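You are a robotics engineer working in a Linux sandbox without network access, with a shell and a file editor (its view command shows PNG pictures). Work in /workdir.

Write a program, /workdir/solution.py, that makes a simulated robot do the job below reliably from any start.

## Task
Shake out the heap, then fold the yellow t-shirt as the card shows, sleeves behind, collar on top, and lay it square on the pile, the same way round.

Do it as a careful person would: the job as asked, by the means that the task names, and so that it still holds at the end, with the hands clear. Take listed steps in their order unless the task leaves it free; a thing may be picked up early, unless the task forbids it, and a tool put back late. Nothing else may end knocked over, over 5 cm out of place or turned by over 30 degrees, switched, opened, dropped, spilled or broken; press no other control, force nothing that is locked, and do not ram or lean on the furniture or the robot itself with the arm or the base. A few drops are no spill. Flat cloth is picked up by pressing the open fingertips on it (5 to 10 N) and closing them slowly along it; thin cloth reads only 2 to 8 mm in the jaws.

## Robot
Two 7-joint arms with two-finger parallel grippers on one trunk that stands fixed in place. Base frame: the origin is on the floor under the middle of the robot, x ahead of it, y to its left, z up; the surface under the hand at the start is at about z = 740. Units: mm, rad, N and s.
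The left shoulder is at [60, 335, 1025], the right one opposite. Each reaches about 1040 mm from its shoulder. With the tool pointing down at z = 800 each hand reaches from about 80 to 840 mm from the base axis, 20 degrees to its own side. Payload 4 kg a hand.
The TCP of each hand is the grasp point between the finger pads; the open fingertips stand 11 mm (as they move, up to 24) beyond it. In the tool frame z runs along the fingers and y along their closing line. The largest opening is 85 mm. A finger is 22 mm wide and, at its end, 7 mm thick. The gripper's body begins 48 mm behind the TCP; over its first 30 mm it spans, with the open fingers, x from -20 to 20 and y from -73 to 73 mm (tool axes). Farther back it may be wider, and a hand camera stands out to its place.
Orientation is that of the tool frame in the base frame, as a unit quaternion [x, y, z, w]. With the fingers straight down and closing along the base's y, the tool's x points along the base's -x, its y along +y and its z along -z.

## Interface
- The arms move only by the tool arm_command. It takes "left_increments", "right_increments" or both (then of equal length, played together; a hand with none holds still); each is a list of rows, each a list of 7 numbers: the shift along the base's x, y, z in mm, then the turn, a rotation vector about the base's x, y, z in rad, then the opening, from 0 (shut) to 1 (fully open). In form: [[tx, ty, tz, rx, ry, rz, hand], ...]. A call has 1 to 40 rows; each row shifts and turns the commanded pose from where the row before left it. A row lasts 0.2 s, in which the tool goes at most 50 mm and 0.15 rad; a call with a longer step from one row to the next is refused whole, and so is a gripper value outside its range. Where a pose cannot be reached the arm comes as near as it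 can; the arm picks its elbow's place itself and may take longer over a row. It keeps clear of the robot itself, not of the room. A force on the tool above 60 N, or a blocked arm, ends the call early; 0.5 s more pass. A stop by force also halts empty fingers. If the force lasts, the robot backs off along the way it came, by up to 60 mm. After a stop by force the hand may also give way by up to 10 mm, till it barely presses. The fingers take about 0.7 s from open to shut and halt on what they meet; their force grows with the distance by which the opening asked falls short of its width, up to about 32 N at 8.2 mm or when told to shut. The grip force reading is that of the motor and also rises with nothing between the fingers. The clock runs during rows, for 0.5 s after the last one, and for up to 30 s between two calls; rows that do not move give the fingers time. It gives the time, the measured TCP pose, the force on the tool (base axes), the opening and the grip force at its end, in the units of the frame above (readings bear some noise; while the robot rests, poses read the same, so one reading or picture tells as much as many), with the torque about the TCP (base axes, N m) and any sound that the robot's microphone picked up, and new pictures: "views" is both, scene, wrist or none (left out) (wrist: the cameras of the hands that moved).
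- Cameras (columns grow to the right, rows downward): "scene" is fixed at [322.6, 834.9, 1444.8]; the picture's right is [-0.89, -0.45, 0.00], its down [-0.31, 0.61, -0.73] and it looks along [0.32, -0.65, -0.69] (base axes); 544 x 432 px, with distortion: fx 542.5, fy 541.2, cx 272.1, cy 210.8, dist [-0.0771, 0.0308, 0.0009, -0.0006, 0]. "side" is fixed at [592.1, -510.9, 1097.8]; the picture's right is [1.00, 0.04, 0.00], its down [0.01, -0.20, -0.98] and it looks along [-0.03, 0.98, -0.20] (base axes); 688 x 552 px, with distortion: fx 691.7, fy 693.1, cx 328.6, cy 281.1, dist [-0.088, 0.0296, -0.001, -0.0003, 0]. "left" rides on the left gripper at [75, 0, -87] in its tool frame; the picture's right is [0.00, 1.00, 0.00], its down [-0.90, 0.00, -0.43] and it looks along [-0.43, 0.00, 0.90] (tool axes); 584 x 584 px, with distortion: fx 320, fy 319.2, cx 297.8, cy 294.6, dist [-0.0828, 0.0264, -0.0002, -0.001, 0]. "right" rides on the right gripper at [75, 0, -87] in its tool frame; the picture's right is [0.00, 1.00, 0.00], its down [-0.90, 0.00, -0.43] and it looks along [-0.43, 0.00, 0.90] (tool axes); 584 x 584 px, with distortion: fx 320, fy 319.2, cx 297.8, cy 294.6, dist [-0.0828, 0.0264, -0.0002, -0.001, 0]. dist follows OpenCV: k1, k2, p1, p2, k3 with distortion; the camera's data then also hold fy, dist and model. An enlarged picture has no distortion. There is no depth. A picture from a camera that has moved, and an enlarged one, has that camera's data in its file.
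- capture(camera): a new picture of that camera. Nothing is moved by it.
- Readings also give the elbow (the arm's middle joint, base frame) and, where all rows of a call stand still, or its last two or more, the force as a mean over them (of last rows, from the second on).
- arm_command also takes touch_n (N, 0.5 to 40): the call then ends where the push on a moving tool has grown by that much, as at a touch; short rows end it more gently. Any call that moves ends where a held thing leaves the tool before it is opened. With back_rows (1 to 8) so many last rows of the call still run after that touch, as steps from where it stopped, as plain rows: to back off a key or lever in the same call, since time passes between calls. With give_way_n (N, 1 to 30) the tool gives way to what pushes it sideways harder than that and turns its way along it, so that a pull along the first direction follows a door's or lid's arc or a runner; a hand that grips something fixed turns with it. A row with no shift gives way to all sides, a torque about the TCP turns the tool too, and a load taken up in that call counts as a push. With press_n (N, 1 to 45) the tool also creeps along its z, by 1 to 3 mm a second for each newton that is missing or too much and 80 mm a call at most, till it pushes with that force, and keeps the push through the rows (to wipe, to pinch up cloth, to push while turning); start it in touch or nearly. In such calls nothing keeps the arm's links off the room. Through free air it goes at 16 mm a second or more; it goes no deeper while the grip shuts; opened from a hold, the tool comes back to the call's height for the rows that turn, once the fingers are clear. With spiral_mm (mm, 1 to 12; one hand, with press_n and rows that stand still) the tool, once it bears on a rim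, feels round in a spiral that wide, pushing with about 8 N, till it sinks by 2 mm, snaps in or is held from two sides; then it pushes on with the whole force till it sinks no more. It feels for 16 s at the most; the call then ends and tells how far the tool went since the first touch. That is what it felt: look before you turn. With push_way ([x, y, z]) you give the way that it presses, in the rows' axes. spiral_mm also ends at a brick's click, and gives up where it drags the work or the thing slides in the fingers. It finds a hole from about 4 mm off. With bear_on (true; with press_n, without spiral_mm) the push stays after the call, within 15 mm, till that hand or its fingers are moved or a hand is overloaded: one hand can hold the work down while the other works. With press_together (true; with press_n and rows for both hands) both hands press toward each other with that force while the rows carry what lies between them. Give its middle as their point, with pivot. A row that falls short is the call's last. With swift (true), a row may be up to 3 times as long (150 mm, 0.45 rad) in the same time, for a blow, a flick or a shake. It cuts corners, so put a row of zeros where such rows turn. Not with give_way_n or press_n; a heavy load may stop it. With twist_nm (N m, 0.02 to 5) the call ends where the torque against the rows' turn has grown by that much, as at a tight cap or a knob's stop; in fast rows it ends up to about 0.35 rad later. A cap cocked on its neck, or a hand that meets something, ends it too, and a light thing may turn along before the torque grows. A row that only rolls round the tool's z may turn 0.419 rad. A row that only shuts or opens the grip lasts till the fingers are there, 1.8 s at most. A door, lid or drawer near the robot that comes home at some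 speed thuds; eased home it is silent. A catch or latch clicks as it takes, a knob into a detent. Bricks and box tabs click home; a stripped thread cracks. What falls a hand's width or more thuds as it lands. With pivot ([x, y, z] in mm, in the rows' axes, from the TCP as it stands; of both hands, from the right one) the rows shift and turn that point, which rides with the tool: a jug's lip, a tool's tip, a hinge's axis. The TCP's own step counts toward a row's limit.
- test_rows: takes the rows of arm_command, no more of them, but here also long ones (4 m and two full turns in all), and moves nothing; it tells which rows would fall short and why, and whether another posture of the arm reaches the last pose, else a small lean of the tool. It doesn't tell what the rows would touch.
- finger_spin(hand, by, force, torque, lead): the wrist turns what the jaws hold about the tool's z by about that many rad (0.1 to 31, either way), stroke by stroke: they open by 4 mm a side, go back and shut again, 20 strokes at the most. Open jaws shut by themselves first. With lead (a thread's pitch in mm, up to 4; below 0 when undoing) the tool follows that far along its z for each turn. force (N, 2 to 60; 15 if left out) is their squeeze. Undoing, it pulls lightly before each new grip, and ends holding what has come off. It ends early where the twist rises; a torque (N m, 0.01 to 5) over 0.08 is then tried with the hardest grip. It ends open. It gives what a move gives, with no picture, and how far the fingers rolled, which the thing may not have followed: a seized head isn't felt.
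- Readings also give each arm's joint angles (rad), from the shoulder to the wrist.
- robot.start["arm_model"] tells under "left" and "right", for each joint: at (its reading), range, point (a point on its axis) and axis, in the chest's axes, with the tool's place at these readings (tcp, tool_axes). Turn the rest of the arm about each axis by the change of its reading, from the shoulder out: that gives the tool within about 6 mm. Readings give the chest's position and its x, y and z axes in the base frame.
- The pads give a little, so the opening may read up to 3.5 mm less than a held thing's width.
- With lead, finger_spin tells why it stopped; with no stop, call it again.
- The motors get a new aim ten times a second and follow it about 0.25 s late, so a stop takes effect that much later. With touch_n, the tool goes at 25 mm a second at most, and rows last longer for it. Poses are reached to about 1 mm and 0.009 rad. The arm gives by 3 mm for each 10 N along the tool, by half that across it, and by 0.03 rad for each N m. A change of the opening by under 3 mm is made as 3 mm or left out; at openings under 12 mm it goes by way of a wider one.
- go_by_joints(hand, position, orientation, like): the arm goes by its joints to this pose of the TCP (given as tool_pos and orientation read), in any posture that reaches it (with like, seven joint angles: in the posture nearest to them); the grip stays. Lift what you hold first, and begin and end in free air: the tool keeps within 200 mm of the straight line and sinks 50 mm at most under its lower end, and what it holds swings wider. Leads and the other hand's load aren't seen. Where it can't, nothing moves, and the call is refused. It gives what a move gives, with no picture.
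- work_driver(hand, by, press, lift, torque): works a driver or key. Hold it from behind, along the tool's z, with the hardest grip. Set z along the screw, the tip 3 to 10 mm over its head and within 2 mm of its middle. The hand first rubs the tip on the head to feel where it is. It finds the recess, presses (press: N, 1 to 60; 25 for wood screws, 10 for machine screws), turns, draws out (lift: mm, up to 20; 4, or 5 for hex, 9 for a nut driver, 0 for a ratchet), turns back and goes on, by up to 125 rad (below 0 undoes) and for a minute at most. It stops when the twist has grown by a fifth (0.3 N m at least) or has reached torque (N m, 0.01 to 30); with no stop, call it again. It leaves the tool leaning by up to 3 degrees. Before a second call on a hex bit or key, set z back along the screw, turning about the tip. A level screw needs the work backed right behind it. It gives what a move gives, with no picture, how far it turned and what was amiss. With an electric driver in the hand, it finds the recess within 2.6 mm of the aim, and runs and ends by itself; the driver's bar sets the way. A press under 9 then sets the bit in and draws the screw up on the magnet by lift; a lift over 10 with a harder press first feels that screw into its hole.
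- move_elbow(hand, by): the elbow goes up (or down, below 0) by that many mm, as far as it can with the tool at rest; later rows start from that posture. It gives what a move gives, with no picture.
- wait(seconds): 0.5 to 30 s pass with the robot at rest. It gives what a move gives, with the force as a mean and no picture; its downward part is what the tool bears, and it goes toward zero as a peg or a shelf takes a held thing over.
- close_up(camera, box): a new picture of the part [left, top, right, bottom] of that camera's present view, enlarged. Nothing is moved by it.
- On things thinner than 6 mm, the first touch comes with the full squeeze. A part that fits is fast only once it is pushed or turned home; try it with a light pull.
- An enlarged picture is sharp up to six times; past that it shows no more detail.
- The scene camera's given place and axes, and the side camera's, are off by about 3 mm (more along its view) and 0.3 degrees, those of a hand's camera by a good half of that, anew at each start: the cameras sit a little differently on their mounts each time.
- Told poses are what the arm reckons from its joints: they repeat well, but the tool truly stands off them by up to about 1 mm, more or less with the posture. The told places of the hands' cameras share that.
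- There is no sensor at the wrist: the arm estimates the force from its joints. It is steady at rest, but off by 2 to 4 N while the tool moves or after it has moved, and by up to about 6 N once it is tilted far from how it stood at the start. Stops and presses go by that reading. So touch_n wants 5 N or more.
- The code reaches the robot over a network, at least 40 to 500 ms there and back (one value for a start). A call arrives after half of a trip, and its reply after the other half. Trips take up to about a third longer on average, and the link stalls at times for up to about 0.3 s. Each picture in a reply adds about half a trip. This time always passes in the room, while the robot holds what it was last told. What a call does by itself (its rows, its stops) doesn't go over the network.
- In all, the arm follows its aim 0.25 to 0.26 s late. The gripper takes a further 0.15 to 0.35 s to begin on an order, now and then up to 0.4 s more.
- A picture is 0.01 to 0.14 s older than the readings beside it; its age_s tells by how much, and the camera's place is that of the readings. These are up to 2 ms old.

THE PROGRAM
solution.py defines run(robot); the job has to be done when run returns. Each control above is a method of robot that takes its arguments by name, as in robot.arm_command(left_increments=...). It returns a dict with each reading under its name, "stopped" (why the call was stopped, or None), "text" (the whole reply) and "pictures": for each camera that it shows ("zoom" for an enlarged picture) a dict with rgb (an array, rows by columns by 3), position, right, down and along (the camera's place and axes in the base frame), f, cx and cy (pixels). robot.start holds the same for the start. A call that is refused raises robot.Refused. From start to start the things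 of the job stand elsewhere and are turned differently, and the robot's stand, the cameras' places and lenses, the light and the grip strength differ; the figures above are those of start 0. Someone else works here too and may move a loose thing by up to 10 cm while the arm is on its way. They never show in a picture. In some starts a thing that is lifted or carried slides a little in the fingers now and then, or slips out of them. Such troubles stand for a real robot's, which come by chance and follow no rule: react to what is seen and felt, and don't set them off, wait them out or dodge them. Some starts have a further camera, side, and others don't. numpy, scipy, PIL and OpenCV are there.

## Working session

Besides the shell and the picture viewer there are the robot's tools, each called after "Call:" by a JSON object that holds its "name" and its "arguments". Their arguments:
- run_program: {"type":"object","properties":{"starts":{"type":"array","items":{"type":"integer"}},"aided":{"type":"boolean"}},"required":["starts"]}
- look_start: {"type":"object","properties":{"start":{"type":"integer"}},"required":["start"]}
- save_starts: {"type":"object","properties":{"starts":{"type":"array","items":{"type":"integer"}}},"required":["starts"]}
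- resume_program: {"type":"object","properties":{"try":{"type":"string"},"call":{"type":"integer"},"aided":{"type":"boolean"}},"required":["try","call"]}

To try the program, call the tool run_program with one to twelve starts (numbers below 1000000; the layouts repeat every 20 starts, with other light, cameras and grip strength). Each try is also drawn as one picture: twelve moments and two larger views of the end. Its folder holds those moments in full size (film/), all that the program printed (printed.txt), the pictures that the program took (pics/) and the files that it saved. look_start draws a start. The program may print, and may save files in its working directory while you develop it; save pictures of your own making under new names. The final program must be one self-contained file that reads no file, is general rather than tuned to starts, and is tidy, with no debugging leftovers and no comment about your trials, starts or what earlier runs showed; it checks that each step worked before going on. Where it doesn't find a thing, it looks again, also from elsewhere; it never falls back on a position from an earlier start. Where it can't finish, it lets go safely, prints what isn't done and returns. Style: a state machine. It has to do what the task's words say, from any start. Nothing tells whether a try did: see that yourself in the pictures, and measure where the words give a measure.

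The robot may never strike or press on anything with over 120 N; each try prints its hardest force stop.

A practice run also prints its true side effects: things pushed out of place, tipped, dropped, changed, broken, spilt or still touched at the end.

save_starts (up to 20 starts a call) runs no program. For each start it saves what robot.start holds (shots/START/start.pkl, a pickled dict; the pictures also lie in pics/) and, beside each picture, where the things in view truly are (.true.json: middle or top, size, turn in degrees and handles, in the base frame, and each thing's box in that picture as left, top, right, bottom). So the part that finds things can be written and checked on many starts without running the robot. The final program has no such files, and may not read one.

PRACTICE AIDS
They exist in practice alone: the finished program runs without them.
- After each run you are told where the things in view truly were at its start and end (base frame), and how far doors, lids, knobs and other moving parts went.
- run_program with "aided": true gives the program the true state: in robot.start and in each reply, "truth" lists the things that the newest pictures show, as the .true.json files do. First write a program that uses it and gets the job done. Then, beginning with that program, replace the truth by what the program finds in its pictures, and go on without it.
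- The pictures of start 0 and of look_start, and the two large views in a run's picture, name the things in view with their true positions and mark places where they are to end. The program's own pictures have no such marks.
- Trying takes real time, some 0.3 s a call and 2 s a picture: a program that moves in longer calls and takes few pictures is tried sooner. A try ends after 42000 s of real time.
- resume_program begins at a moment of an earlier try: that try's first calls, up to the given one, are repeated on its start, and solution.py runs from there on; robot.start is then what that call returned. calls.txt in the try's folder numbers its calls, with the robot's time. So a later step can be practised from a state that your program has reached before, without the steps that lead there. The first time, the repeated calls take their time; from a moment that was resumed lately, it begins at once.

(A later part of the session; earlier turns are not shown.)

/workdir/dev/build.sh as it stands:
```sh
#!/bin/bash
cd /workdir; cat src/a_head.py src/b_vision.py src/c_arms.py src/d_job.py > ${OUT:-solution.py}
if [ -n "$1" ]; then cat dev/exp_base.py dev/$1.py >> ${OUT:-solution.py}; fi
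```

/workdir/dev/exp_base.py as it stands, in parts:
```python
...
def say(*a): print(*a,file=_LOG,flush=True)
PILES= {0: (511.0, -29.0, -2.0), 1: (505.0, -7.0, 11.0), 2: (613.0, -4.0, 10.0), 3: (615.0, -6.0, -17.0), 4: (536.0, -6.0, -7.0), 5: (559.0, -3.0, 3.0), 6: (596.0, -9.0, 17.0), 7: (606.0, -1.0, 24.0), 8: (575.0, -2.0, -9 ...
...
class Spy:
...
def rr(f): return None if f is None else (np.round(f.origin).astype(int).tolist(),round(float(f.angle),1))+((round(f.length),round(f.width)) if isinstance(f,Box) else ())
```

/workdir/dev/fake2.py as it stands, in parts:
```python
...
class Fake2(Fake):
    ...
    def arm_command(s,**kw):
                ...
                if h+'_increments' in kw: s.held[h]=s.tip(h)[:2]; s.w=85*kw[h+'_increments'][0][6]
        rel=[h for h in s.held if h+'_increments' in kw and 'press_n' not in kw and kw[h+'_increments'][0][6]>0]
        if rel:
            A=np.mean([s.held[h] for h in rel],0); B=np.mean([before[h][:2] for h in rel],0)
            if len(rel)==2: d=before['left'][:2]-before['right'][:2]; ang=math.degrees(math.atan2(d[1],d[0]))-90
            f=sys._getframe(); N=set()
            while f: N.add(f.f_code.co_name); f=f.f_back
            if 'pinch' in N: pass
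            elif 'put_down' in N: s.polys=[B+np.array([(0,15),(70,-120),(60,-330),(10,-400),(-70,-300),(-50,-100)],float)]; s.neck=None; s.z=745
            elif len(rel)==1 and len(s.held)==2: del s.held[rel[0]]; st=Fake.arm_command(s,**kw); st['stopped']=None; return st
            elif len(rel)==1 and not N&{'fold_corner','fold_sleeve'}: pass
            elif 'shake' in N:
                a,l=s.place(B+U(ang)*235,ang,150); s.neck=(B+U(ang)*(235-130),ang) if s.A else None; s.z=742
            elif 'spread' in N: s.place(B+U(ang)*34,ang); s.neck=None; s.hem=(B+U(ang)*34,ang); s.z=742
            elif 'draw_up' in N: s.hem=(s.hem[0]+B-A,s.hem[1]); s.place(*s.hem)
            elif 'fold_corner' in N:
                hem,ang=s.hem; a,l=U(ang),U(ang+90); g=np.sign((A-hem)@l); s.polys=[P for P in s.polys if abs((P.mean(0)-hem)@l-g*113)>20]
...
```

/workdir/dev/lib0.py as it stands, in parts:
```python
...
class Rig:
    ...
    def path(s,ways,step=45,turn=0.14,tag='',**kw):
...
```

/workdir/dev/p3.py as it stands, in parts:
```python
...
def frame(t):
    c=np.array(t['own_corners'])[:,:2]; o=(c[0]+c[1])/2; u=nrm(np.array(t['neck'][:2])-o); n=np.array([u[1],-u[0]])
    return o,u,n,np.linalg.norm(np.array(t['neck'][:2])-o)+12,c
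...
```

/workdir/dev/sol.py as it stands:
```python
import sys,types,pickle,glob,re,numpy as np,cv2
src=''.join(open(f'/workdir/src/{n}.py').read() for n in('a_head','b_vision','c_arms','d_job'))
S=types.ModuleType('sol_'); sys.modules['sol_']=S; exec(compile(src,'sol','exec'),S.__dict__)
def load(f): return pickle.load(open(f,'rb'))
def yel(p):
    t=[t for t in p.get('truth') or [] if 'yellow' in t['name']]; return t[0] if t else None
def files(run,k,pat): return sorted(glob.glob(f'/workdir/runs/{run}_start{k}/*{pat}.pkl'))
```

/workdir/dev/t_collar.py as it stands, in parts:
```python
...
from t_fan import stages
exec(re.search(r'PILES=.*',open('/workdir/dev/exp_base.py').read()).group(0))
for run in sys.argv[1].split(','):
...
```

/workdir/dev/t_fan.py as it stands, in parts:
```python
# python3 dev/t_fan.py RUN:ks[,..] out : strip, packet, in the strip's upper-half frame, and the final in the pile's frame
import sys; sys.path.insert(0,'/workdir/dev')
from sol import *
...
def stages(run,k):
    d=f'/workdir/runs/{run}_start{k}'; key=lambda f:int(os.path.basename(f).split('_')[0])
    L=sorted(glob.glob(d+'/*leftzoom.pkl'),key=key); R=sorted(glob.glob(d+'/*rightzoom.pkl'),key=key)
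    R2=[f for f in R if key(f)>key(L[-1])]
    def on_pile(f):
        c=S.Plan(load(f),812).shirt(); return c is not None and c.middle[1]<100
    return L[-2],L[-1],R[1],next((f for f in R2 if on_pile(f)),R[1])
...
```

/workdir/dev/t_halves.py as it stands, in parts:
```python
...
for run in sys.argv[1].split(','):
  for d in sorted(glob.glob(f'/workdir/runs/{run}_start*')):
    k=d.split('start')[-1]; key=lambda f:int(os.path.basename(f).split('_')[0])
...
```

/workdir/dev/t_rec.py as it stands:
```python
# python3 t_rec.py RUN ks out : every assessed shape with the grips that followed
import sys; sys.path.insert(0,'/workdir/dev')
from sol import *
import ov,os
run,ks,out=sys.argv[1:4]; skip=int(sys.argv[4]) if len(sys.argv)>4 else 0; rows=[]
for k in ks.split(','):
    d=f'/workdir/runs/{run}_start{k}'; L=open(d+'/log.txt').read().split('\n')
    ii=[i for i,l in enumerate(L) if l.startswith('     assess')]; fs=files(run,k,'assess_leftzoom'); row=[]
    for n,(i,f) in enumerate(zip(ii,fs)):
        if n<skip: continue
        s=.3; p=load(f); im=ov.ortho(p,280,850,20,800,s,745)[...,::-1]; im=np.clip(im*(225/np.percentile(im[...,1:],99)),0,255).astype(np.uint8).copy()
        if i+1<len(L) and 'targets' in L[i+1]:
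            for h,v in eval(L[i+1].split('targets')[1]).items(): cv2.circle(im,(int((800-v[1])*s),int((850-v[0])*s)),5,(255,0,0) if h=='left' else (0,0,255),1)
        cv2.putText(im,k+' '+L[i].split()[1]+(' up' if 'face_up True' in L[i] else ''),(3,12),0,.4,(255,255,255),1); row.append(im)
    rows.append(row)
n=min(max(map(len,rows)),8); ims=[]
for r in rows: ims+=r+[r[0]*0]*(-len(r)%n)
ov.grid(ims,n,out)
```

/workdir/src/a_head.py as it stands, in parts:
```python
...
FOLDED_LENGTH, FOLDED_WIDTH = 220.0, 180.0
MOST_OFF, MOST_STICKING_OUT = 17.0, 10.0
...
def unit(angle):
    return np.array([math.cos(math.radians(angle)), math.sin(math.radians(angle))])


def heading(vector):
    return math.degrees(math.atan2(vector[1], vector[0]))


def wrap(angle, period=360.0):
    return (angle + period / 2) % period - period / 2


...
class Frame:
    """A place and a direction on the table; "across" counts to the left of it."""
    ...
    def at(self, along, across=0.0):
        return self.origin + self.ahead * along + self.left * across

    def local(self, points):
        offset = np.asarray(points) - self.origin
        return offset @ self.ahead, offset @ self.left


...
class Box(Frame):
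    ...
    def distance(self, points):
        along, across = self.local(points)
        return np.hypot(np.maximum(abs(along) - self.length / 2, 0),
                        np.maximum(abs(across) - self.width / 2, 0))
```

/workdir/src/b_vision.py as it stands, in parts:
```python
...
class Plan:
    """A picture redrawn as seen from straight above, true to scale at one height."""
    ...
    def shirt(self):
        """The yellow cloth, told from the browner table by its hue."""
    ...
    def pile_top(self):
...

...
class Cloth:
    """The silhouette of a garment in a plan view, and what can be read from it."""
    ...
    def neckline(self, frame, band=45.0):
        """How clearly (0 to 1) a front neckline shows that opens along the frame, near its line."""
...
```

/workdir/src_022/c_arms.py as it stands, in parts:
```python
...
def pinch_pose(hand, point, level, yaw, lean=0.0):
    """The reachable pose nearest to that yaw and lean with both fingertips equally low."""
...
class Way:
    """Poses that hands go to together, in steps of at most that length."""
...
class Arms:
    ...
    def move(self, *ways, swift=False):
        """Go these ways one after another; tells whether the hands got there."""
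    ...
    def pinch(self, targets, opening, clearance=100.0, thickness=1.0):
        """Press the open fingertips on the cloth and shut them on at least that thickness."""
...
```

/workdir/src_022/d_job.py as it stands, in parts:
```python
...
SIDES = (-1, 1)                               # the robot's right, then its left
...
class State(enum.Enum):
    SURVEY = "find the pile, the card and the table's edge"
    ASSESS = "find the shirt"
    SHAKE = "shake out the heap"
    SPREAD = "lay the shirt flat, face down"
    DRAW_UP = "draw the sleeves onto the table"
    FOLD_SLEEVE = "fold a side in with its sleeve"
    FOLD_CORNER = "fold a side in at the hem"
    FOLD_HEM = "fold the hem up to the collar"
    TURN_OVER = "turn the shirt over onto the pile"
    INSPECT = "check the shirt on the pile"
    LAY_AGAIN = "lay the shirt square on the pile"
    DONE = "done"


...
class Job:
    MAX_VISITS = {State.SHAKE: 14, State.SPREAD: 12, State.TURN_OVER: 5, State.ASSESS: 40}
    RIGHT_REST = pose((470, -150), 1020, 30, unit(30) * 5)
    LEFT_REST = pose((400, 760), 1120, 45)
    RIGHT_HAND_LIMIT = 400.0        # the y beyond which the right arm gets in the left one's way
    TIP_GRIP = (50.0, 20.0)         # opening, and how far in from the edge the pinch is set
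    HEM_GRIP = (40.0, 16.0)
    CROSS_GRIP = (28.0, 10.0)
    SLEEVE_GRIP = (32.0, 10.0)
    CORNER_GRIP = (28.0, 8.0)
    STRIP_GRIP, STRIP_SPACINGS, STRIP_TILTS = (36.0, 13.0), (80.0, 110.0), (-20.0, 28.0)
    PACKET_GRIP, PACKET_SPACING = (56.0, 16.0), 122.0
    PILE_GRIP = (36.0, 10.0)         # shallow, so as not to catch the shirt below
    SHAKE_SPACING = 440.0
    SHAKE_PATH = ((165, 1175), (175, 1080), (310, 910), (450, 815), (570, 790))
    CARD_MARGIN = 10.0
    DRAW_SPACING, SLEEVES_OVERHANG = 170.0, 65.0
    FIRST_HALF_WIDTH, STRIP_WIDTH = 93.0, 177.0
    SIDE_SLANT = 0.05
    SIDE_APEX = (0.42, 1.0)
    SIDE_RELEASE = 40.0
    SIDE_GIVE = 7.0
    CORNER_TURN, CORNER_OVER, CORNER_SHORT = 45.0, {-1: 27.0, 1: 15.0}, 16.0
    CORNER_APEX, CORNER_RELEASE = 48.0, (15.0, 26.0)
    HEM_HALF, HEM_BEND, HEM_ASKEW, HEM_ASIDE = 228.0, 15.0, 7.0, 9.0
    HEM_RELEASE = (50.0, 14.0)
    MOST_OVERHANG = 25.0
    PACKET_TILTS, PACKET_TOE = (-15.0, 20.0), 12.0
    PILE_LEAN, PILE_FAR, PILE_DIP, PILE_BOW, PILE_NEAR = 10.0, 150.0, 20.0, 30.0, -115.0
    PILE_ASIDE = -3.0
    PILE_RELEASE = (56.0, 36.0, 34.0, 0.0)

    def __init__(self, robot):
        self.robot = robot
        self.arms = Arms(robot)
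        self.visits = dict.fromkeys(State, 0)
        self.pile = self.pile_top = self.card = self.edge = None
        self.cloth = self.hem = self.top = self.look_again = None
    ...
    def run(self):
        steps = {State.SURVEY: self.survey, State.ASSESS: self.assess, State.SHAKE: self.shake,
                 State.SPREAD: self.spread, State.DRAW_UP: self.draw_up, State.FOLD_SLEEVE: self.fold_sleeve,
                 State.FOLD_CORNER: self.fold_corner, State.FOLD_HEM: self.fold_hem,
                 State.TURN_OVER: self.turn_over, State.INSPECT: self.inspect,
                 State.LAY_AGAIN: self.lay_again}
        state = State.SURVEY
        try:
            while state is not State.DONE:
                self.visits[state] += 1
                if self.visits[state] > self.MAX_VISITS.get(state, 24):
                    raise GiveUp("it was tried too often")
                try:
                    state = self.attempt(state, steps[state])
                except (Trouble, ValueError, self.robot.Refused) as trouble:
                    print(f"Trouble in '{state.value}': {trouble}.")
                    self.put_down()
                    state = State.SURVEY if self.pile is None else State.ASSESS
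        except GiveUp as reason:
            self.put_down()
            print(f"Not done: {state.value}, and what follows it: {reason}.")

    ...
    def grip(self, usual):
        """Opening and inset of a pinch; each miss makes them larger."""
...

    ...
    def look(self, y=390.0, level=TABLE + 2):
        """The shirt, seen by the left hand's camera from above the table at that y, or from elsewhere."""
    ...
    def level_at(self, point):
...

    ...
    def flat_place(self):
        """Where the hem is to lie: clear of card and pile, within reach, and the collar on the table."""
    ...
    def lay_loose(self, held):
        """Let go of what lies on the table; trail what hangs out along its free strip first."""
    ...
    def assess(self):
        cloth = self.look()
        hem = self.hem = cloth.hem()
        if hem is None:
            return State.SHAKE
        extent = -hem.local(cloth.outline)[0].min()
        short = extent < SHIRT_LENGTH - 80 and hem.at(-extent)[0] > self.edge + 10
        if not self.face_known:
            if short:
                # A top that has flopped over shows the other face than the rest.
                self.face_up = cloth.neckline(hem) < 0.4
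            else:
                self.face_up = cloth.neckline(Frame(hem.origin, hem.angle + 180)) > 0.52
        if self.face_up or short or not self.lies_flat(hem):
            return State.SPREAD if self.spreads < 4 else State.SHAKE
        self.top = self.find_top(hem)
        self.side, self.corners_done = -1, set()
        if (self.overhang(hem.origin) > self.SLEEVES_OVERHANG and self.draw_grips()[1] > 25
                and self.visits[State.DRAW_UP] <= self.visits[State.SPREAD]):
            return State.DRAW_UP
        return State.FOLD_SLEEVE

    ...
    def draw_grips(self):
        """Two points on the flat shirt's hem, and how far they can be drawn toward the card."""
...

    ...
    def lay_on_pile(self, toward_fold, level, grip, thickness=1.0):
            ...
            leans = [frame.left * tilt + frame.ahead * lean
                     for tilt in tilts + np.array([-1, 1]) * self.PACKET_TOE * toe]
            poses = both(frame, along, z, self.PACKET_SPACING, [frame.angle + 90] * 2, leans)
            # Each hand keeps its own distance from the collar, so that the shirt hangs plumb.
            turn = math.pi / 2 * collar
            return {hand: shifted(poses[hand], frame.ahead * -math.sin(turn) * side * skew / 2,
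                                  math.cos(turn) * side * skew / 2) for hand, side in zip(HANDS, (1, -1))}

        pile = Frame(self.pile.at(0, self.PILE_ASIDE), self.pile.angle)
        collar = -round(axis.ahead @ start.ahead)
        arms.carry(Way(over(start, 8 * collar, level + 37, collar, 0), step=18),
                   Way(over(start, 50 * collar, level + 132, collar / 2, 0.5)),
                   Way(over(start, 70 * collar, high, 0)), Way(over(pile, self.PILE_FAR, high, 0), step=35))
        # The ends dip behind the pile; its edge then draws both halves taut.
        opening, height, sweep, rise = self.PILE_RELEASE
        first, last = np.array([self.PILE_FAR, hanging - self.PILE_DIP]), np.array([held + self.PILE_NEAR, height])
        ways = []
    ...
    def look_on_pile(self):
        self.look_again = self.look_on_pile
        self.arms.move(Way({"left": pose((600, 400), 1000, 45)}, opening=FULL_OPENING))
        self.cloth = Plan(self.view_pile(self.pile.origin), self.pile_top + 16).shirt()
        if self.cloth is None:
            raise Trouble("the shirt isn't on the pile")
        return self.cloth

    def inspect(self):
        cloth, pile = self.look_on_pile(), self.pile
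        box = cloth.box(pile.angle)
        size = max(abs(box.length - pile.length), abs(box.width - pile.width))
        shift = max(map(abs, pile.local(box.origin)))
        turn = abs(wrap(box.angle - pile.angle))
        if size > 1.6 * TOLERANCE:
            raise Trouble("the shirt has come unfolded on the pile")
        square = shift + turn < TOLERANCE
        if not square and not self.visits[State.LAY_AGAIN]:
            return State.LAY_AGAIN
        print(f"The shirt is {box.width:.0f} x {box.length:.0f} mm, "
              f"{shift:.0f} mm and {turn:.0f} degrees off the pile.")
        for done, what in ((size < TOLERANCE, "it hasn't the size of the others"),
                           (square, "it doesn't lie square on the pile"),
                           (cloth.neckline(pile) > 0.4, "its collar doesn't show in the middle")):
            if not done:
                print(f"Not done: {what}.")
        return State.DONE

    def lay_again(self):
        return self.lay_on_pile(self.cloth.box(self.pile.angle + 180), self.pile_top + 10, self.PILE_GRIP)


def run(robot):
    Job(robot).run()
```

```bash
cd /workdir; python3 - <<'E'
def sub(f,a,b):
    s=open(f).read(); assert s.count(a)==1,(f,a,s.count(a)); open(f,'w').write(s.replace(a,b))
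D='src/d_job.py'
sub(D,'''    LAY_AGAIN = "lay the shirt square on the pile"
''','''    LAY_AGAIN = "lay the shirt square on the pile"
    UNFOLD = "take the shirt off the pile to fold it anew"
''')
sub(D,'''    MAX_VISITS = {State.SHAKE: 14, State.SPREAD: 12, State.TURN_OVER: 5, State.ASSESS: 40}
''','''    MAX_VISITS = {State.SHAKE: 22, State.SPREAD: 18, State.TURN_OVER: 12, State.ASSESS: 70}
    MAX_REFOLDS = 3
''')
sub(D,'''    PILE_GRIP = (36.0, 10.0)         # shallow, so as not to catch the shirt below
''','''    PILE_GRIP = (36.0, 10.0)        # shallow, so as not to catch the shirt below
    SHOULDER_GRIP = (26.0, 55.0)    # shallower still, for the upper half alone
''')
sub(D,'DRAW_SPACING, SLEEVES_OVERHANG = 170.0, 65.0','DRAW_SPACING, SLEEVES_OVERHANG, LEAST_DRAW = 170.0, 60.0, 12.0')
sub(D,'FIRST_HALF_WIDTH, STRIP_WIDTH = 93.0, 177.0','FIRST_HALF_WIDTH, STRIP_WIDTH = 91.5, 177.0')
sub(D,'PILE_ASIDE = -3.0','PILE_ASIDE, PILE_TURN = -3.0, -1.5')
sub(D,'pile = Frame(self.pile.at(0, self.PILE_ASIDE), self.pile.angle)','pile = Frame(self.pile.at(0, self.PILE_ASIDE), self.pile.angle + self.PILE_TURN)')
sub(D,'self.draw_grips()[1] > 25','self.draw_grips()[1] > self.LEAST_DRAW')
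sub(D,'''                 State.LAY_AGAIN: self.lay_again}''','''                 State.LAY_AGAIN: self.lay_again, State.UNFOLD: self.unfold}''')
sub(D,'''        cloth = self.look()
        hem = self.hem = cloth.hem()
''','''        cloth = self.look()
        if self.pile.distance(cloth.middle) < 30:
            return State.INSPECT
        hem = self.hem = cloth.hem()
''')
s=open(D).read(); a=s.index('    def inspect(self):'); b=s.index('    def lay_again(self):')
s=s[:a]+'''    def folding_faults(self):
        cloth = self.cloth
        box = cloth.box(self.pile.angle)
        sides = cloth.sides(box, np.linspace(-0.46, 0.38, 36) * box.length) * SIDES
        collar = cloth.neckline(box)
        checks = {f"it measures {box.width:.0f} x {box.length:.0f} mm":
                  max(abs(box.length - FOLDED_LENGTH), abs(box.width - FOLDED_WIDTH)) <= MOST_OFF,
                  "cloth sticks out at a side": (sides - np.median(sides, 0)).max() <= MOST_STICKING_OUT,
                  "its collar doesn't show in the middle": collar > 0.4 and cloth.neckline(box, 12) > 0.75 * collar}
        return [fault for fault, passed in checks.items() if not passed]

    def edge_offset(self):
        """How far the worst of the shirt's four edges lies off the pile's."""
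        along, across = self.pile.local(self.cloth.outline)
        reach = np.array([[along.max(), across.max()], [-along.min(), -across.min()]])
        return abs(reach - (FOLDED_LENGTH / 2, FOLDED_WIDTH / 2)).max()

    def inspect(self):
        box = self.look_on_pile().box(self.pile.angle)
        faults, offset = self.folding_faults(), self.edge_offset()
        if offset > MOST_OFF:
            if not faults and self.visits[State.LAY_AGAIN] < self.visits[State.TURN_OVER]:
                return State.LAY_AGAIN
            faults.append(f"an edge lies {offset:.0f} mm off the pile's")
        if not faults:
            print(f"Done: the shirt is {box.width:.0f} x {box.length:.0f} mm, "
                  f"its edges within {offset:.0f} mm of the pile's.")
        elif self.visits[State.UNFOLD] < self.MAX_REFOLDS:
            print(f"Folding the shirt anew: {'; '.join(faults)}.")
            return State.UNFOLD
        else:
            print(f"Not done: the shirt is on the pile, but {'; '.join(faults)}.")
        return State.DONE

'''+s[b:]
s=s.replace('''self.pile_top + 10, self.PILE_GRIP)
''','''self.pile_top + 10, self.PILE_GRIP)

    def unfold(self):
        """Lift the shirt by its left shoulder, so that it falls open, and trail it onto the table."""
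        self.face_known, self.spreads = False, 0
        opening, inset = self.grip(self.SHOULDER_GRIP)
        cloth = self.cloth
        shoulder = cloth.outline[np.argmax(cloth.outline @ unit(self.pile.angle + 45))]
        point = shoulder + unit(heading(cloth.middle - shoulder)) * inset
        self.arms.move(Way({"right": self.RIGHT_REST}))
        self.arms.pinch({"left": pinch_pose("left", point, self.level_at(point) + 20, 45)}, opening)
        self.lay_loose(["left"])
        return State.ASSESS
''')
s=s.replace('self.pile_top + 16).shirt()','self.pile_top + 14).shirt()')
open(D,'w').write(s)
E
cat > dev/t_insp.py <<'E'
import sys; sys.path.insert(0,'/workdir/dev')
from sol import *
from t_fan import stages
import time
exec(re.search(r'PILES=.*',open('/workdir/dev/exp_base.py').read()).group(0))
for run in sys.argv[1].split(','):
    for d in sorted(glob.glob(f'/workdir/runs/{run}_start*')):
        k=d.split('start')[-1]
        try:
            st,pk,pl,fin=stages(run,k)
            if fin==pl: continue
        except Exception: continue
        x,y,a=PILES[int(k)%20]; J=S.Job.__new__(S.Job); J.pile=S.Plan(load(pl),787).pile_top().box(a); J.cloth=S.Plan(load(fin),810).shirt()
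        b=J.cloth.box(a); print(run,k,f'{b.width:.0f}x{b.length:.0f} off {J.edge_offset():.0f}',J.folding_faults())
E
cd dev; python3 t_insp.py 020,021,022; grep -h "pile (" ../runs/020*/log.txt | awk '{print $(NF)}' | tr '\n' ' '
```

```text
020 151 182x228 off 8 []
020 153 184x230 off 8 []
020 154 200x224 off 15 ['it measures 200 x 224 mm', 'cloth sticks out at a side']
020 156 178x224 off 6 []
020 157 187x223 off 8 []
020 158 193x226 off 12 []
020 159 200x219 off 10 ['it measures 200 x 219 mm', 'cloth sticks out at a side']
020 160 178x224 off 5 []
020 161 190x221 off 9 ['cloth sticks out at a side']
020 164 177x223 off 6 []
020 168 170x217 off 11 []
021 124 188x218 off 14 []
021 139 189x223 off 10 []
021 159 182x221 off 6 []
021 179 190x222 off 7 []
021 199 184x228 off 10 []
021 99 187x221 off 11 ["its collar doesn't show in the middle"]
022 200 168x220 off 3 []
022 201 193x223 off 14 []
022 202 183x226 off 10 ["its collar doesn't show in the middle"]
022 203 185x224 off 10 []
022 204 178x208 off 20 []
022 205 179x226 off 4 []
022 206 183x230 off 13 []
022 211 188x241 off 16 ['it measures 188 x 241 mm']
022 213 181x227 off 7 []
022 214 173x218 off 3 []
022 218 178x219 off 8 []
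022 219 206x222 off 16 ['it measures 206 x 222 mm', 'cloth sticks out at a side']
-2.0) 796.6 -6.0) 802.1 -6.0) 796.7 -10.0) 795.1 -4.0) 796.9 -4.0) 798.4 0.0) 796.9 -6.0) 793.7 -18.0) 793.4 0.0) 799.1 -12.0) 796.0 -2.0) 
```

```bash
cd /workdir; sed -i 's/self.level_at(point) + 20, 45/self.level_at(point) + 12, 45/' src/d_job.py; sed -i "s/elif 'put_down' in N:/elif N\&{'put_down','unfold'}:/" dev/fake2.py; cat > dev/exp16.py <<'E'


_keep=Spy.keep
def keep(s,r,key,name):
    if key=='zoom': return _keep(s,r,key,name)
    s.calls+=1; return r
Spy.keep=keep
class Exp(Job):
    MAX_REFOLDS=1
    def __init__(self,robot):
        Job.__init__(self,robot); A=self.arms; p0=A.pinch
        def pinch(t,o,**kw):
            say('     targets',{h:np.round(v).astype(int).tolist() for h,v in t.items()}); return p0(t,o,**kw)
        A.pinch=pinch
    def edges(self): return self.cloth.sides(self.top,np.arange(20.,421,40)).round().astype(int).T.tolist()
    def survey(self):
        s=Job.survey(self); say('     pile',rr(self.pile),round(self.pile_top,1),'edge',self.edge,'place',rr(self.flat_place())); return s
    def assess(self):
        s=Job.assess(self); say('     assess',s.name,'hem',rr(self.hem),'face_up',self.face_up,'top',rr(self.top),'area',self.cloth.area)
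        if time.time()-_T0>4200 and s in(State.SHAKE,State.SPREAD): print('out of time'); return State.DONE
        return s
    def fold_sleeve(self):
        say('     sleeve',self.side,self.edges()); return Job.fold_sleeve(self)
    def fold_corner(self):
        say('     corner',self.side,'top',rr(self.top),self.edges()); return Job.fold_corner(self)
    def fold_hem(self):
        say('     strip top',rr(self.top),self.edges())
        s=Job.fold_hem(self); say('     packet',rr(self.cloth.box(self.top.angle))); return s
    def unfold(self):
        self.MAX_REFOLDS=0; return Job.unfold(self)
    def inspect(self):
        s=Job.inspect(self); b=self.cloth.box(self.pile.angle)
        say('     final',rr(b),np.round(self.pile.local(b.origin)),round(wrap(b.angle-self.pile.angle),1))
        if s is State.DONE and not self.visits[State.UNFOLD]: print('forced refold'); return State.UNFOLD
        return s
_nk=Cloth.neckline
def _neckline(self,frame,*a):
    v=_nk(self,frame,*a); say('     neckline',round(v,2),round(frame.angle),*a); return v
Cloth.neckline=_neckline
def run(robot):
    j=Exp(Spy(robot)); j.robot.job=j
    try: j.run()
    except Exception: say(traceback.format_exc()); print('CRASH',traceback.format_exc()[-60:])
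    print(f'shakes {j.visits[State.SHAKE]} spreads {j.visits[State.SPREAD]} real {time.time()-_T0:.0f}')
E
dev/build.sh exp16; python3 dev/fake2.py 19 4 7 9 10 12 0 14 2>&1 | cut -c1-170 | head -90
```

```text
== 19
Done: the shirt is 179 x 219 mm, its edges within 11 mm of the pile's.
forced refold
Done: the shirt is 179 x 219 mm, its edges within 11 mm of the pile's.
shakes 2 spreads 2 real 23
   time 318 calls 126 pile (array([552.,  -5.]), -7.0)
   [shake] #22  > WARN {'right j2': 0.11}
   [spread.pinch] #28  > WARN {'left j2': 0.11}
   [spread] #32  > WARN {'left j2': -0.05}
   [fold_sleeve.pinch] #46  > WARN {'left j2': 0.12}
   [fold_sleeve.look] #50  > WARN {'left j2': 0.1}
   [fold_sleeve.look] #58  > WARN {'left j2': 0.09}
   [fold_corner.pinch] #62  > WARN {'left sing': np.float64(0.14)}
   [fold_corner.pinch] #63  > WARN {'left sing': np.float64(0.14)}
   [fold_corner] #64  > WARN {'left sing': np.float64(0.12)}
   [fold_corner] #72  > WARN {'left sing': np.float64(0.19)}
   [fold_hem.look] #83  > WARN {'left j2': 0.1}
   [shake] #119  > WARN {'right j2': 0.11}
   [spread.pinch] #125  > WARN {'left j2': 0.11}
   [spread] #129  > WARN {'left j2': -0.05}
   [fold_sleeve.pinch] #143  > WARN {'left j2': 0.12}
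   [fold_sleeve.look] #147  > WARN {'left j2': 0.1}
   [fold_sleeve.look] #155  > WARN {'left j2': 0.09}
   [fold_corner.pinch] #159  > WARN {'left sing': np.float64(0.14)}
   [fold_corner.pinch] #160  > WARN {'left sing': np.float64(0.14)}
   [fold_corner] #161  > WARN {'left sing': np.float64(0.12)}
   [fold_corner] #169  > WARN {'left sing': np.float64(0.19)}
   [fold_hem.look] #180  > WARN {'left j2': 0.1}
== 4
   go_by_joints left
   go_by_joints left
   go_by_joints left
   go_by_joints left
   go_by_joints left
   go_by_joints left
   go_by_joints left
   go_by_joints left
   go_by_joints left
   go_by_joints left
   go_by_joints left
   go_by_joints left
   go_by_joints left
Done: the shirt is 180 x 219 mm, its edges within 11 mm of the pile's.
forced refold
   go_by_joints left
   go_by_joints left
   go_by_joints left
   go_by_joints left
   go_by_joints left
   go_by_joints left
   go_by_joints left
   go_by_joints left
   go_by_joints left
   go_by_joints left
   go_by_joints left
Done: the shirt is 179 x 219 mm, its edges within 11 mm of the pile's.
shakes 2 spreads 2 real 20
   time 290 calls 116 pile (array([536.,  -6.]), -7.0)
   [shake] #25  > WARN {'right j2': 0.13}
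   [spread.pinch] #32  > WARN {'gap': (-45, 'upper', 'fore', 11, 16)}
   [spread.pinch] #33  > WARN {'gap': (-9, 'upper', 'fore', 6, 7)}
   [spread] #34  > WARN {'gap': (-29, 'upper', 'fore', 1, 17)}
   [spread] #36  > WARN {'left j2': -0.07}
   [fold_sleeve.pinch] #43  > WARN {'left j2': 0.13}
   [fold_sleeve.look] #47  > WARN {'left j2': 0.12}
   [fold_sleeve.look] #56  > WARN {'left j2': 0.11}
   [fold_corner.pinch] #61  > WARN {'left sing': np.float64(0.16)}
   [fold_corner.pinch] #62  > WARN {'left sing': np.float64(0.16)}
   [fold_corner] #63  > WARN {'left sing': np.float64(0.15)}
   [fold_hem.look] #84  > WARN {'left j2': 0.11}
   [shake] #125  > WARN {'right j2': 0.13}
   [spread.pinch] #132  > WARN {'gap': (-45, 'upper', 'fore', 11, 16)}
   [spread.pinch] #133  > WARN {'gap': (-9, 'upper', 'fore', 6, 7)}
   [spread] #134  > WARN {'gap': (-29, 'upper', 'fore', 1, 17)}
   [spread] #136  > WARN {'left j2': -0.07}
   [fold_sleeve.pinch] #143  > WARN {'left j2': 0.13}
   [fold_sleeve.look] #147  > WARN {'left j2': 0.12}
   [fold_sleeve.look] #156  > WARN {'left j2': 0.11}
   [fold_corner.pinch] #161  > WARN {'left sing': np.float64(0.16)}
   [fold_corner.pinch] #162  > WARN {'left sing': np.float64(0.16)}
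   [fold_corner] #163  > WARN {'left sing': np.float64(0.15)}
   [fold_hem.look] #184  > WARN {'left j2': 0.11}
== 7
Done: the shirt is 180 x 219 mm, its edges within 11 mm of the pile's.
forced refold
Done: the shirt is 180 x 219 mm, its edges within 11 mm of the pile's.
shakes 2 spreads 2 real 19
   time 293 calls 114 pile (array([606.,  -1.]), 24.0)
   [shake] #22  > WARN {'right j2': 0.12}
   [spread.pinch] #28  > WARN {'gap': (-49, 'upper', 'fore', 11, 16)}
```

```bash
cd /workdir; for k in 19 4 7 9 10 12 0 14; do grep -A1 -E "^\[unfold" /tmp/dry/$k/log.txt | grep -E "WARN|! off"; done; grep -B1 -E "^\[unfold" /tmp/dry/12/log.txt | cut -c1-150
```

```text
     final ([508, 8], 4.8, 219, 180) [ 2. 11.] -0.2
[unfold] #95 t=144 real=10 r:[470,-150,1020] F[0,0,0] w85.0 g0 J[0.8,0.4,0.0,1.3,-0.0,1.5,2.3]
     targets {'left': [569, 67, 817, 45, 0, 0]}
[unfold.pinch] #96 t=147 real=10 l:[568,67,826] F[0,0,0] w26.0 g0 J[-0.1,0.1,0.4,1.5,-0.0,1.5,-2.6]
[unfold.pinch] #97 t=148 real=10 l:[568,67,826] F[0,0,0] w5.0 g0 J[-0.1,0.1,0.4,1.5,-0.0,1.5,-2.6]
[unfold.lay_loose] #98 t=154 real=10 l:[535,570,790] F[0,0,0] w5.0 g0 J[-0.1,0.1,0.4,1.5,-0.0,1.5,-2.6] r:[470,-150,1020] F[0,0,0] w85.0 g0 J[0.8,0.4,
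[unfold.lay_loose.let_go] #99 t=156 real=10 l:[535,570,890] F[0,0,0] w50.0 g0 J[-0.1,0.1,0.4,1.5,-0.0,1.5,-2.6]
```

Call:
{"name": "run_program", "arguments": {"starts": [239,224,227,229,230,232], "aided": true}}

```text
start 239: the program ran to its end; ended at 255 s after 112 calls; force stops 0; side effects: none; picture: runs/023_start239/film.png
truly, at the start (base frame, mm): small yellow t-shirt middle [563.0, 421.0, 772.0], its own corners (two of the hem, then the upper outer ends) [[642.0, 425.0, 741.0], [570.0, 416.0, 741.0], [514.0, 519.0, 741.0], [618.0, 344.0, 741.0]], the middle of its top edge [479.0, 443.0, 745.0], 20% lying open; small folded blue t-shirt middle [552.0, -5.0, 785.0], turned -97.0 degrees; small folded cream t-shirt middle [550.0, -20.0, 764.0], turned -99.0 degrees; shirt pile board middle [550.0, -10.0, 747.0], turned -98.0 degrees
truly, at the end (base frame, mm): small yellow t-shirt middle [506.0, 366.0, 757.0], its own corners (two of the hem, then the upper outer ends) [[514.0, 364.0, 742.0], [425.0, 176.0, 742.0], [616.0, 303.0, 751.0], [510.0, 388.0, 750.0]], the middle of its top edge [565.0, 469.0, 744.0], 42% lying open; small folded blue t-shirt middle [552.0, -5.0, 785.0], turned -97.0 degrees; small folded cream t-shirt middle [550.0, -20.0, 764.0], turned -99.0 degrees; shirt pile board middle [550.0, -10.0, 747.0], turned -98.0 degrees
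Folding the shirt anew: its collar doesn't show in the middle.
out of time
shakes 1 spreads 1 real 4545

start 224: the program ran to its end; ended at 269 s after 124 calls; force stops 0; side effects: none; picture: runs/023_start224/film.png
truly, at the start (base frame, mm): small yellow t-shirt middle [569.0, 439.0, 772.0], its own corners (two of the hem, then the upper outer ends) [[490.0, 435.0, 741.0], [562.0, 444.0, 741.0], [618.0, 341.0, 741.0], [514.0, 516.0, 741.0]], the middle of its top edge [653.0, 417.0, 745.0], 20% lying open; small folded blue t-shirt middle [536.0, -6.0, 785.0], turned -97.0 degrees; small folded cream t-shirt middle [533.0, -21.0, 764.0], turned -100.0 degrees; shirt pile board middle [534.0, -11.0, 747.0], turned -99.0 degrees
truly, at the end (base frame, mm): small yellow t-shirt middle [544.0, 484.0, 755.0], its own corners (two of the hem, then the upper outer ends) [[409.0, 375.0, 743.0], [347.0, 547.0, 742.0], [561.0, 374.0, 741.0], [705.0, 442.0, 752.0]], the middle of its top edge [671.0, 528.0, 748.0], 43% lying open; small folded blue t-shirt middle [536.0, -6.0, 785.0], turned -97.0 degrees; small folded cream t-shirt middle [533.0, -21.0, 764.0], turned -100.0 degrees; shirt pile board middle [534.0, -11.0, 747.0], turned -99.0 degrees
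Done: the shirt is 180 x 219 mm, its edges within 5 mm of the pile's.
forced refold
out of time
shakes 2 spreads 1 real 4812

start 227: the program ran to its end; ended at 230 s after 103 calls; force stops 0; side effects: none; picture: runs/023_start227/film.png
truly, at the start (base frame, mm): small yellow t-shirt middle [569.0, 439.0, 772.0], its own corners (two of the hem, then the upper outer ends) [[490.0, 434.0, 741.0], [562.0, 443.0, 741.0], [618.0, 341.0, 741.0], [514.0, 516.0, 741.0]], the middle of its top edge [653.0, 417.0, 745.0], 20% lying open; small folded blue t-shirt middle [606.0, -1.0, 785.0], turned -66.0 degrees; small folded cream t-shirt middle [608.0, -10.0, 764.0], turned -68.0 degrees; shirt pile board middle [607.0, -6.0, 747.0], turned -67.0 degrees
truly, at the end (base frame, mm): small yellow t-shirt middle [510.0, 380.0, 756.0], its own corners (two of the hem, then the upper outer ends) [[521.0, 352.0, 742.0], [442.0, 171.0, 745.0], [584.0, 306.0, 754.0], [510.0, 408.0, 741.0]], the middle of its top edge [565.0, 522.0, 741.0], 43% lying open; small folded blue t-shirt middle [606.0, -1.0, 785.0], turned -66.0 degrees; small folded cream t-shirt middle [608.0, -10.0, 764.0], turned -68.0 degrees; shirt pile board middle [607.0, -6.0, 747.0], turned -67.0 degrees
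truly, parts that move: teal gift mailer left front ear turns from 90 (shut) to 0 (open) degrees: -0 at the start, -0 to -0 on the way, -0 at the end; teal gift mailer front wall turns from 90 (shut) to 0 (open) degrees: 0 at the start, 0 to 0 on the way, 0 at the end; teal gift mailer right front ear turns from 90 (shut) to 0 (open) degrees: -0 at the start, -0 to -0 on the way, -0 at the end; rear wooden sliding door slides from 620 (shut) to 0 (open) mm: 0 at the start, 0 to 0 on the way, 0 at the end
Done: the shirt is 180 x 223 mm, its edges within 8 mm of the pile's.
forced refold
out of time
shakes 1 spreads 1 real 4255

start 229: the program ran to its end; ended at 251 s after 116 calls; force stops 0; side effects: none; picture: runs/023_start229/film.png
truly, at the start (base frame, mm): small yellow t-shirt middle [563.0, 421.0, 772.0], its own corners (two of the hem, then the upper outer ends) [[642.0, 425.0, 741.0], [570.0, 416.0, 741.0], [514.0, 519.0, 741.0], [618.0, 344.0, 741.0]], the middle of its top edge [479.0, 443.0, 745.0], 20% lying open; small folded blue t-shirt middle [626.0, -36.0, 785.0], turned -87.0 degrees; small folded cream t-shirt middle [627.0, -44.0, 764.0], turned -90.0 degrees; shirt pile board middle [625.0, -41.0, 747.0], turned -88.0 degrees
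truly, at the end (base frame, mm): small yellow t-shirt middle [546.0, 492.0, 756.0], its own corners (two of the hem, then the upper outer ends) [[419.0, 383.0, 742.0], [338.0, 585.0, 741.0], [561.0, 369.0, 749.0], [684.0, 459.0, 741.0]], the middle of its top edge [677.0, 517.0, 763.0], 40% lying open; small folded blue t-shirt middle [626.0, -36.0, 785.0], turned -87.0 degrees; small folded cream t-shirt middle [627.0, -44.0, 764.0], turned -90.0 degrees; shirt pile board middle [625.0, -41.0, 747.0], turned -88.0 degrees
Done: the shirt is 174 x 224 mm, its edges within 8 mm of the pile's.
forced refold
out of time
shakes 2 spreads 1 real 4619

start 230: the program ran to its end; ended at 255 s after 116 calls; force stops 0; side effects: none; picture: runs/023_start230/film.png
truly, at the start (base frame, mm): small yellow t-shirt middle [563.0, 421.0, 772.0], its own corners (two of the hem, then the upper outer ends) [[642.0, 425.0, 741.0], [570.0, 416.0, 741.0], [514.0, 519.0, 741.0], [618.0, 344.0, 741.0]], the middle of its top edge [479.0, 443.0, 745.0], 20% lying open; small folded blue t-shirt middle [632.0, -5.0, 785.0], turned -76.0 degrees; small folded cream t-shirt middle [634.0, -7.0, 764.0], turned -78.0 degrees; shirt pile board middle [632.0, -10.0, 747.0], turned -77.0 degrees
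truly, at the end (base frame, mm): small yellow t-shirt middle [542.0, 486.0, 755.0], its own corners (two of the hem, then the upper outer ends) [[412.0, 390.0, 745.0], [338.0, 546.0, 742.0], [541.0, 369.0, 756.0], [596.0, 462.0, 755.0]], the middle of its top edge [687.0, 498.0, 742.0], 40% lying open; small folded blue t-shirt middle [632.0, -5.0, 785.0], turned -76.0 degrees; small folded cream t-shirt middle [634.0, -7.0, 764.0], turned -78.0 degrees; shirt pile board middle [632.0, -10.0, 747.0], turned -77.0 degrees
Done: the shirt is 188 x 236 mm, its edges within 9 mm of the pile's.
forced refold
out of time
shakes 2 spreads 1 real 4737

start 232: the program ran to its end; ended at 267 s after 121 calls; force stops 0; side effects: none; picture: runs/023_start232/film.png
truly, at the start (base frame, mm): small yellow t-shirt middle [569.0, 439.0, 772.0], its own corners (two of the hem, then the upper outer ends) [[490.0, 434.0, 741.0], [562.0, 443.0, 741.0], [618.0, 341.0, 741.0], [514.0, 516.0, 741.0]], the middle of its top edge [653.0, 417.0, 745.0], 20% lying open; small folded blue t-shirt middle [507.0, -3.0, 785.0], turned -85.0 degrees; small folded cream t-shirt middle [509.0, -8.0, 764.0], turned -88.0 degrees; shirt pile board middle [506.0, -8.0, 747.0], turned -86.0 degrees
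truly, at the end (base frame, mm): small yellow t-shirt middle [546.0, 476.0, 756.0], its own corners (two of the hem, then the upper outer ends) [[450.0, 333.0, 749.0], [359.0, 569.0, 742.0], [551.0, 342.0, 743.0], [668.0, 439.0, 753.0]], the middle of its top edge [682.0, 500.0, 758.0], 41% lying open; small folded blue t-shirt middle [507.0, -3.0, 785.0], turned -85.0 degrees; small folded cream t-shirt middle [509.0, -8.0, 764.0], turned -88.0 degrees; shirt pile board middle [506.0, -8.0, 747.0], turned -86.0 degrees
Missed in 'fold a side in at the hem': the left hand caught too little cloth.
Folding the shirt anew: its collar doesn't show in the middle.
out of time
shakes 2 spreads 1 real 4808
```

```bash
cd /workdir; for k in 239 224 227 229 230 232; do echo "== $k"; grep -E "^\[unfold|^\[shake.pinch|assess |neckline|final|     >" runs/023_start$k/log.txt | tail -14 | cut -c1-135; done; cd dev; python3 t_rec.py 023 239,224,227,229,230,232 ../out/a.png 2
```

```text
== 239
     assess DRAW_UP hem ([710, 388], 0.6) face_up False top ([275, 389], -0.4) area 132614.0
     neckline 0.33 180
     assess FOLD_SLEEVE hem ([731, 387], 0.3) face_up False top ([296, 387], 0.1) area 140729.0
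     neckline 0.72 -7
     neckline 0.15 173
     neckline 0.8 -4
     neckline 0.51 -4 12
     final ([553, -7], -3.9, 228, 186) [ 2. -4.] 2.7
[unfold] #104 t=231 real=4042 r:[468,-153,1012] F[2,-2,-1] w85.1 g0 J[1.0,0.3,0.8,1.6,-0.3,1.3,0.4]
[unfold.pinch] #105 t=235 real=4072 l:[605,33,819] F[0,-2,1] w26.2 g0 J[0.3,1.0,-0.4,1.1,0.3,1.2,-1.5]
[unfold.pinch] #106 t=242 real=4306 l:[606,33,806] F[0,2,7] w1.9 g11 J[0.3,1.0,-0.4,1.1,0.3,1.2,-1.5]
[unfold.lay_loose] #107 t=248 real=4485 l:[526,570,785] F[0,-1,1] w1.5 g10 J[-0.7,0.8,-0.4,1.5,0.4,0.9,-0.3] r:[468,-153,1012] F[1,-2,-
[unfold.lay_loose.let_go] #108 t=251 real=4526 l:[527,572,885] F[1,0,0] w50.5 g0 J[-0.7,0.7,-0.4,1.4,0.3,1.1,-0.3]
     assess SHAKE hem None face_up False top ([332, 392], -1.6) area 64245.0
== 224
     neckline 0.11 173
     neckline 0.9 -7
     neckline 0.81 -7 12
     final ([533, -1], -6.7, 219, 180) [-4.  5.] 0.3
[unfold] #104 t=214 real=3752 r:[470,-151,1011] F[0,2,0] w84.7 g0 J[1.0,0.4,0.9,1.6,-0.3,1.3,0.4]
[unfold.pinch] #105 t=217 real=3784 l:[586,27,815] F[-1,-1,2] w25.8 g0 J[0.7,0.9,0.3,1.2,-0.2,1.1,-1.1]
[unfold.pinch] #106 t=220 real=3899 l:[586,27,806] F[-1,0,6] w1.5 g44 J[0.7,0.9,0.3,1.2,-0.3,1.1,-1.1]
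[unfold.lay_loose] #107 t=227 real=4069 l:[529,570,786] F[-1,-1,0] w1.5 g44 J[-0.3,0.8,0.2,1.5,-0.2,0.9,0.1] r:[470,-150,1012] F[0,0,0]
[unfold.lay_loose.let_go] #108 t=229 real=4103 l:[529,570,887] F[-1,-2,0] w49.8 g0 J[-0.3,0.6,0.3,1.4,-0.2,1.1,0.1]
     assess SHAKE hem None face_up False top ([311, 370], -2.0) area 58823.0
[shake.pinch] #113 t=238 real=4170 l:[531,573,743] F[0,-1,1] w50.5 g0 J[-0.3,0.9,0.4,1.6,-0.4,0.8,-0.7] r:[519,174,741] F[0,-2,4] w50.2
[shake.pinch] #114 t=245 real=4347 l:[530,574,742] F[-3,-2,7] w4.6 g14 J[-0.3,0.9,0.4,1.6,-0.4,0.8,-0.7] r:[520,175,743] F[0,2,7] w2.7 
     neckline 0.31 -72
     assess SPREAD hem ([574, 384], -71.9) face_up True top ([311, 370], -2.0) area 64739.0
== 227
     assess SPREAD hem ([497, 267], -95.7) face_up False top None area 90489.0
     neckline 0.22 164
     assess FOLD_SLEEVE hem ([743, 420], -16.2) face_up False top ([327, 545], -16.7) area 145245.0
     neckline 0.92 24
     neckline 0.23 -156
     neckline 0.76 27
     neckline 0.76 27 12
     final ([594, -1], 27.3, 223, 180) [-9.  2.] 2.9
[unfold] #95 t=211 real=3866 r:[469,-151,1013] F[0,1,1] w85.3 g0 J[1.1,0.4,1.0,1.6,-0.4,1.3,0.5]
[unfold.pinch] #96 t=214 real=3895 l:[616,57,818] F[1,2,2] w26.4 g0 J[0.7,1.0,0.5,1.1,-0.4,1.2,-1.0]
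[unfold.pinch] #97 t=217 real=4014 l:[617,57,806] F[0,1,6] w2.0 g32 J[0.7,1.0,0.5,1.1,-0.4,1.2,-1.0]
[unfold.lay_loose] #98 t=224 real=4192 l:[523,571,787] F[0,1,1] w2.0 g33 J[-0.2,0.8,0.4,1.6,-0.4,0.9,0.3] r:[470,-151,1013] F[0,2,1] w8
[unfold.lay_loose.let_go] #99 t=226 real=4233 l:[523,571,888] F[0,1,0] w49.9 g0 J[-0.2,0.6,0.5,1.5,-0.3,1.1,0.2]
     assess SHAKE hem None face_up False top ([330, 557], -18.6) area 67285.0
== 229
     neckline 0.89 3
     neckline 0.09 -177
     neckline 0.79 1
     neckline 0.79 1 12
     final ([625, -46], 0.9, 224, 174) [-1. -8.] -2.1
[unfold] #96 t=198 real=3438 r:[469,-153,1011] F[1,1,-1] w85.1 g0 J[1.0,0.4,0.9,1.6,-0.3,1.3,0.4]
[unfold.pinch] #97 t=202 real=3500 l:[667,0,817] F[-1,1,1] w26.0 g0 J[0.5,1.1,0.1,0.6,-0.0,1.4,-1.3]
[unfold.pinch] #98 t=205 real=3624 l:[668,1,808] F[0,1,6] w2.5 g19 J[0.5,1.1,0.1,0.6,-0.0,1.4,-1.3]
[unfold.lay_loose] #99 t=212 real=3809 l:[534,570,787] F[-1,1,1] w2.5 g19 J[-0.4,0.8,0.0,1.5,-0.0,0.9,-0.0] r:[470,-153,1011] F[0,1,0] 
[unfold.lay_loose.let_go] #100 t=214 real=3840 l:[535,570,888] F[1,-1,0] w50.4 g0 J[-0.4,0.6,0.0,1.4,-0.0,1.1,-0.0]
     assess SHAKE hem None face_up False top ([337, 336], -5.2) area 62286.0
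[shake.pinch] #105 t=221 real=3889 l:[549,566,743] F[0,0,3] w50.1 g0 J[-0.4,0.9,0.2,1.5,-0.2,0.8,-0.8] r:[477,181,741] F[0,-2,6] w50.4 
[shake.pinch] #106 t=228 real=4086 l:[550,567,744] F[-2,1,6] w5.6 g14 J[-0.4,0.9,0.2,1.5,-0.2,0.8,-0.8] r:[476,181,744] F[-1,1,7] w6.7 
     assess SHAKE hem None face_up False top ([337, 336], -5.2) area 58985.0
== 230
     neckline 0.84 14
     neckline 0.15 -166
     neckline 0.85 13
     neckline 0.85 13 12
     final ([633, -7], 13.5, 236, 188) [-0. -3.] -0.7
[unfold] #96 t=202 real=3573 r:[469,-151,1011] F[0,1,-2] w85.2 g0 J[1.1,0.4,0.9,1.6,-0.3,1.3,0.4]
[unfold.pinch] #97 t=206 real=3604 l:[676,42,817] F[0,-2,2] w26.4 g0 J[0.5,1.1,0.2,0.7,-0.2,1.4,-1.2]
[unfold.pinch] #98 t=212 real=3878 l:[676,43,807] F[-1,0,7] w2.4 g11 J[0.5,1.1,0.2,0.7,-0.2,1.3,-1.1]
[unfold.lay_loose] #99 t=219 real=4064 l:[533,569,785] F[0,-2,0] w2.4 g10 J[-0.4,0.8,0.2,1.5,-0.2,0.9,0.1] r:[469,-151,1012] F[-1,1,-2]
[unfold.lay_loose.let_go] #100 t=221 real=4102 l:[533,569,886] F[1,0,0] w50.4 g0 J[-0.4,0.6,0.2,1.4,-0.1,1.1,0.0]
     assess SHAKE hem None face_up False top ([326, 432], -8.6) area 63203.0
[shake.pinch] #105 t=229 real=4148 l:[545,568,742] F[0,-1,2] w50.4 g0 J[-0.3,0.9,0.3,1.5,-0.3,0.8,-0.8] r:[537,185,741] F[-1,2,4] w50.4
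[shake.pinch] #106 t=233 real=4253 l:[546,567,744] F[0,-3,6] w4.8 g20 J[-0.3,0.9,0.3,1.5,-0.3,0.8,-0.8] r:[536,188,744] F[-3,2,7] w4.1 
     assess SHAKE hem None face_up False top ([326, 432], -8.6) area 59202.0
== 232
     neckline 0.83 5
     neckline 0.12 -175
     neckline 0.76 3
     neckline 0.53 3 12
     final ([499, -8], 2.8, 218, 179) [-6. -6.] -2.5
[unfold] #102 t=213 real=3716 r:[471,-152,1014] F[1,-1,0] w85.1 g0 J[1.0,0.3,0.8,1.6,-0.3,1.2,0.4]
[unfold.pinch] #103 t=217 real=3771 l:[544,34,811] F[1,2,0] w26.4 g0 J[0.7,0.8,0.4,1.4,-0.3,1.0,-1.1]
[unfold.pinch] #104 t=220 real=3903 l:[545,33,805] F[-1,2,7] w2.4 g26 J[0.7,0.8,0.3,1.3,-0.3,1.0,-1.1]
[unfold.lay_loose] #105 t=226 real=4070 l:[534,570,784] F[1,2,-1] w1.9 g26 J[-0.3,0.8,0.3,1.5,-0.3,0.9,0.2] r:[471,-152,1014] F[0,0,0] 
[unfold.lay_loose.let_go] #106 t=229 real=4108 l:[534,571,884] F[-1,2,0] w49.9 g0 J[-0.3,0.7,0.4,1.4,-0.2,1.1,0.1]
     assess SHAKE hem None face_up False top ([336, 409], -10.5) area 70358.0
[shake.pinch] #111 t=237 real=4170 l:[540,573,740] F[2,2,0] w49.9 g0 J[-0.2,0.9,0.4,1.5,-0.4,0.8,-0.5] r:[433,183,741] F[1,0,4] w50.4 g
[shake.pinch] #112 t=244 real=4368 l:[540,574,742] F[-1,3,7] w4.0 g26 J[-0.2,0.9,0.4,1.5,-0.4,0.8,-0.5] r:[432,185,744] F[-1,0,7] w3.5 
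     assess SHAKE hem None face_up False top ([336, 409], -10.5) area 61667.0
```

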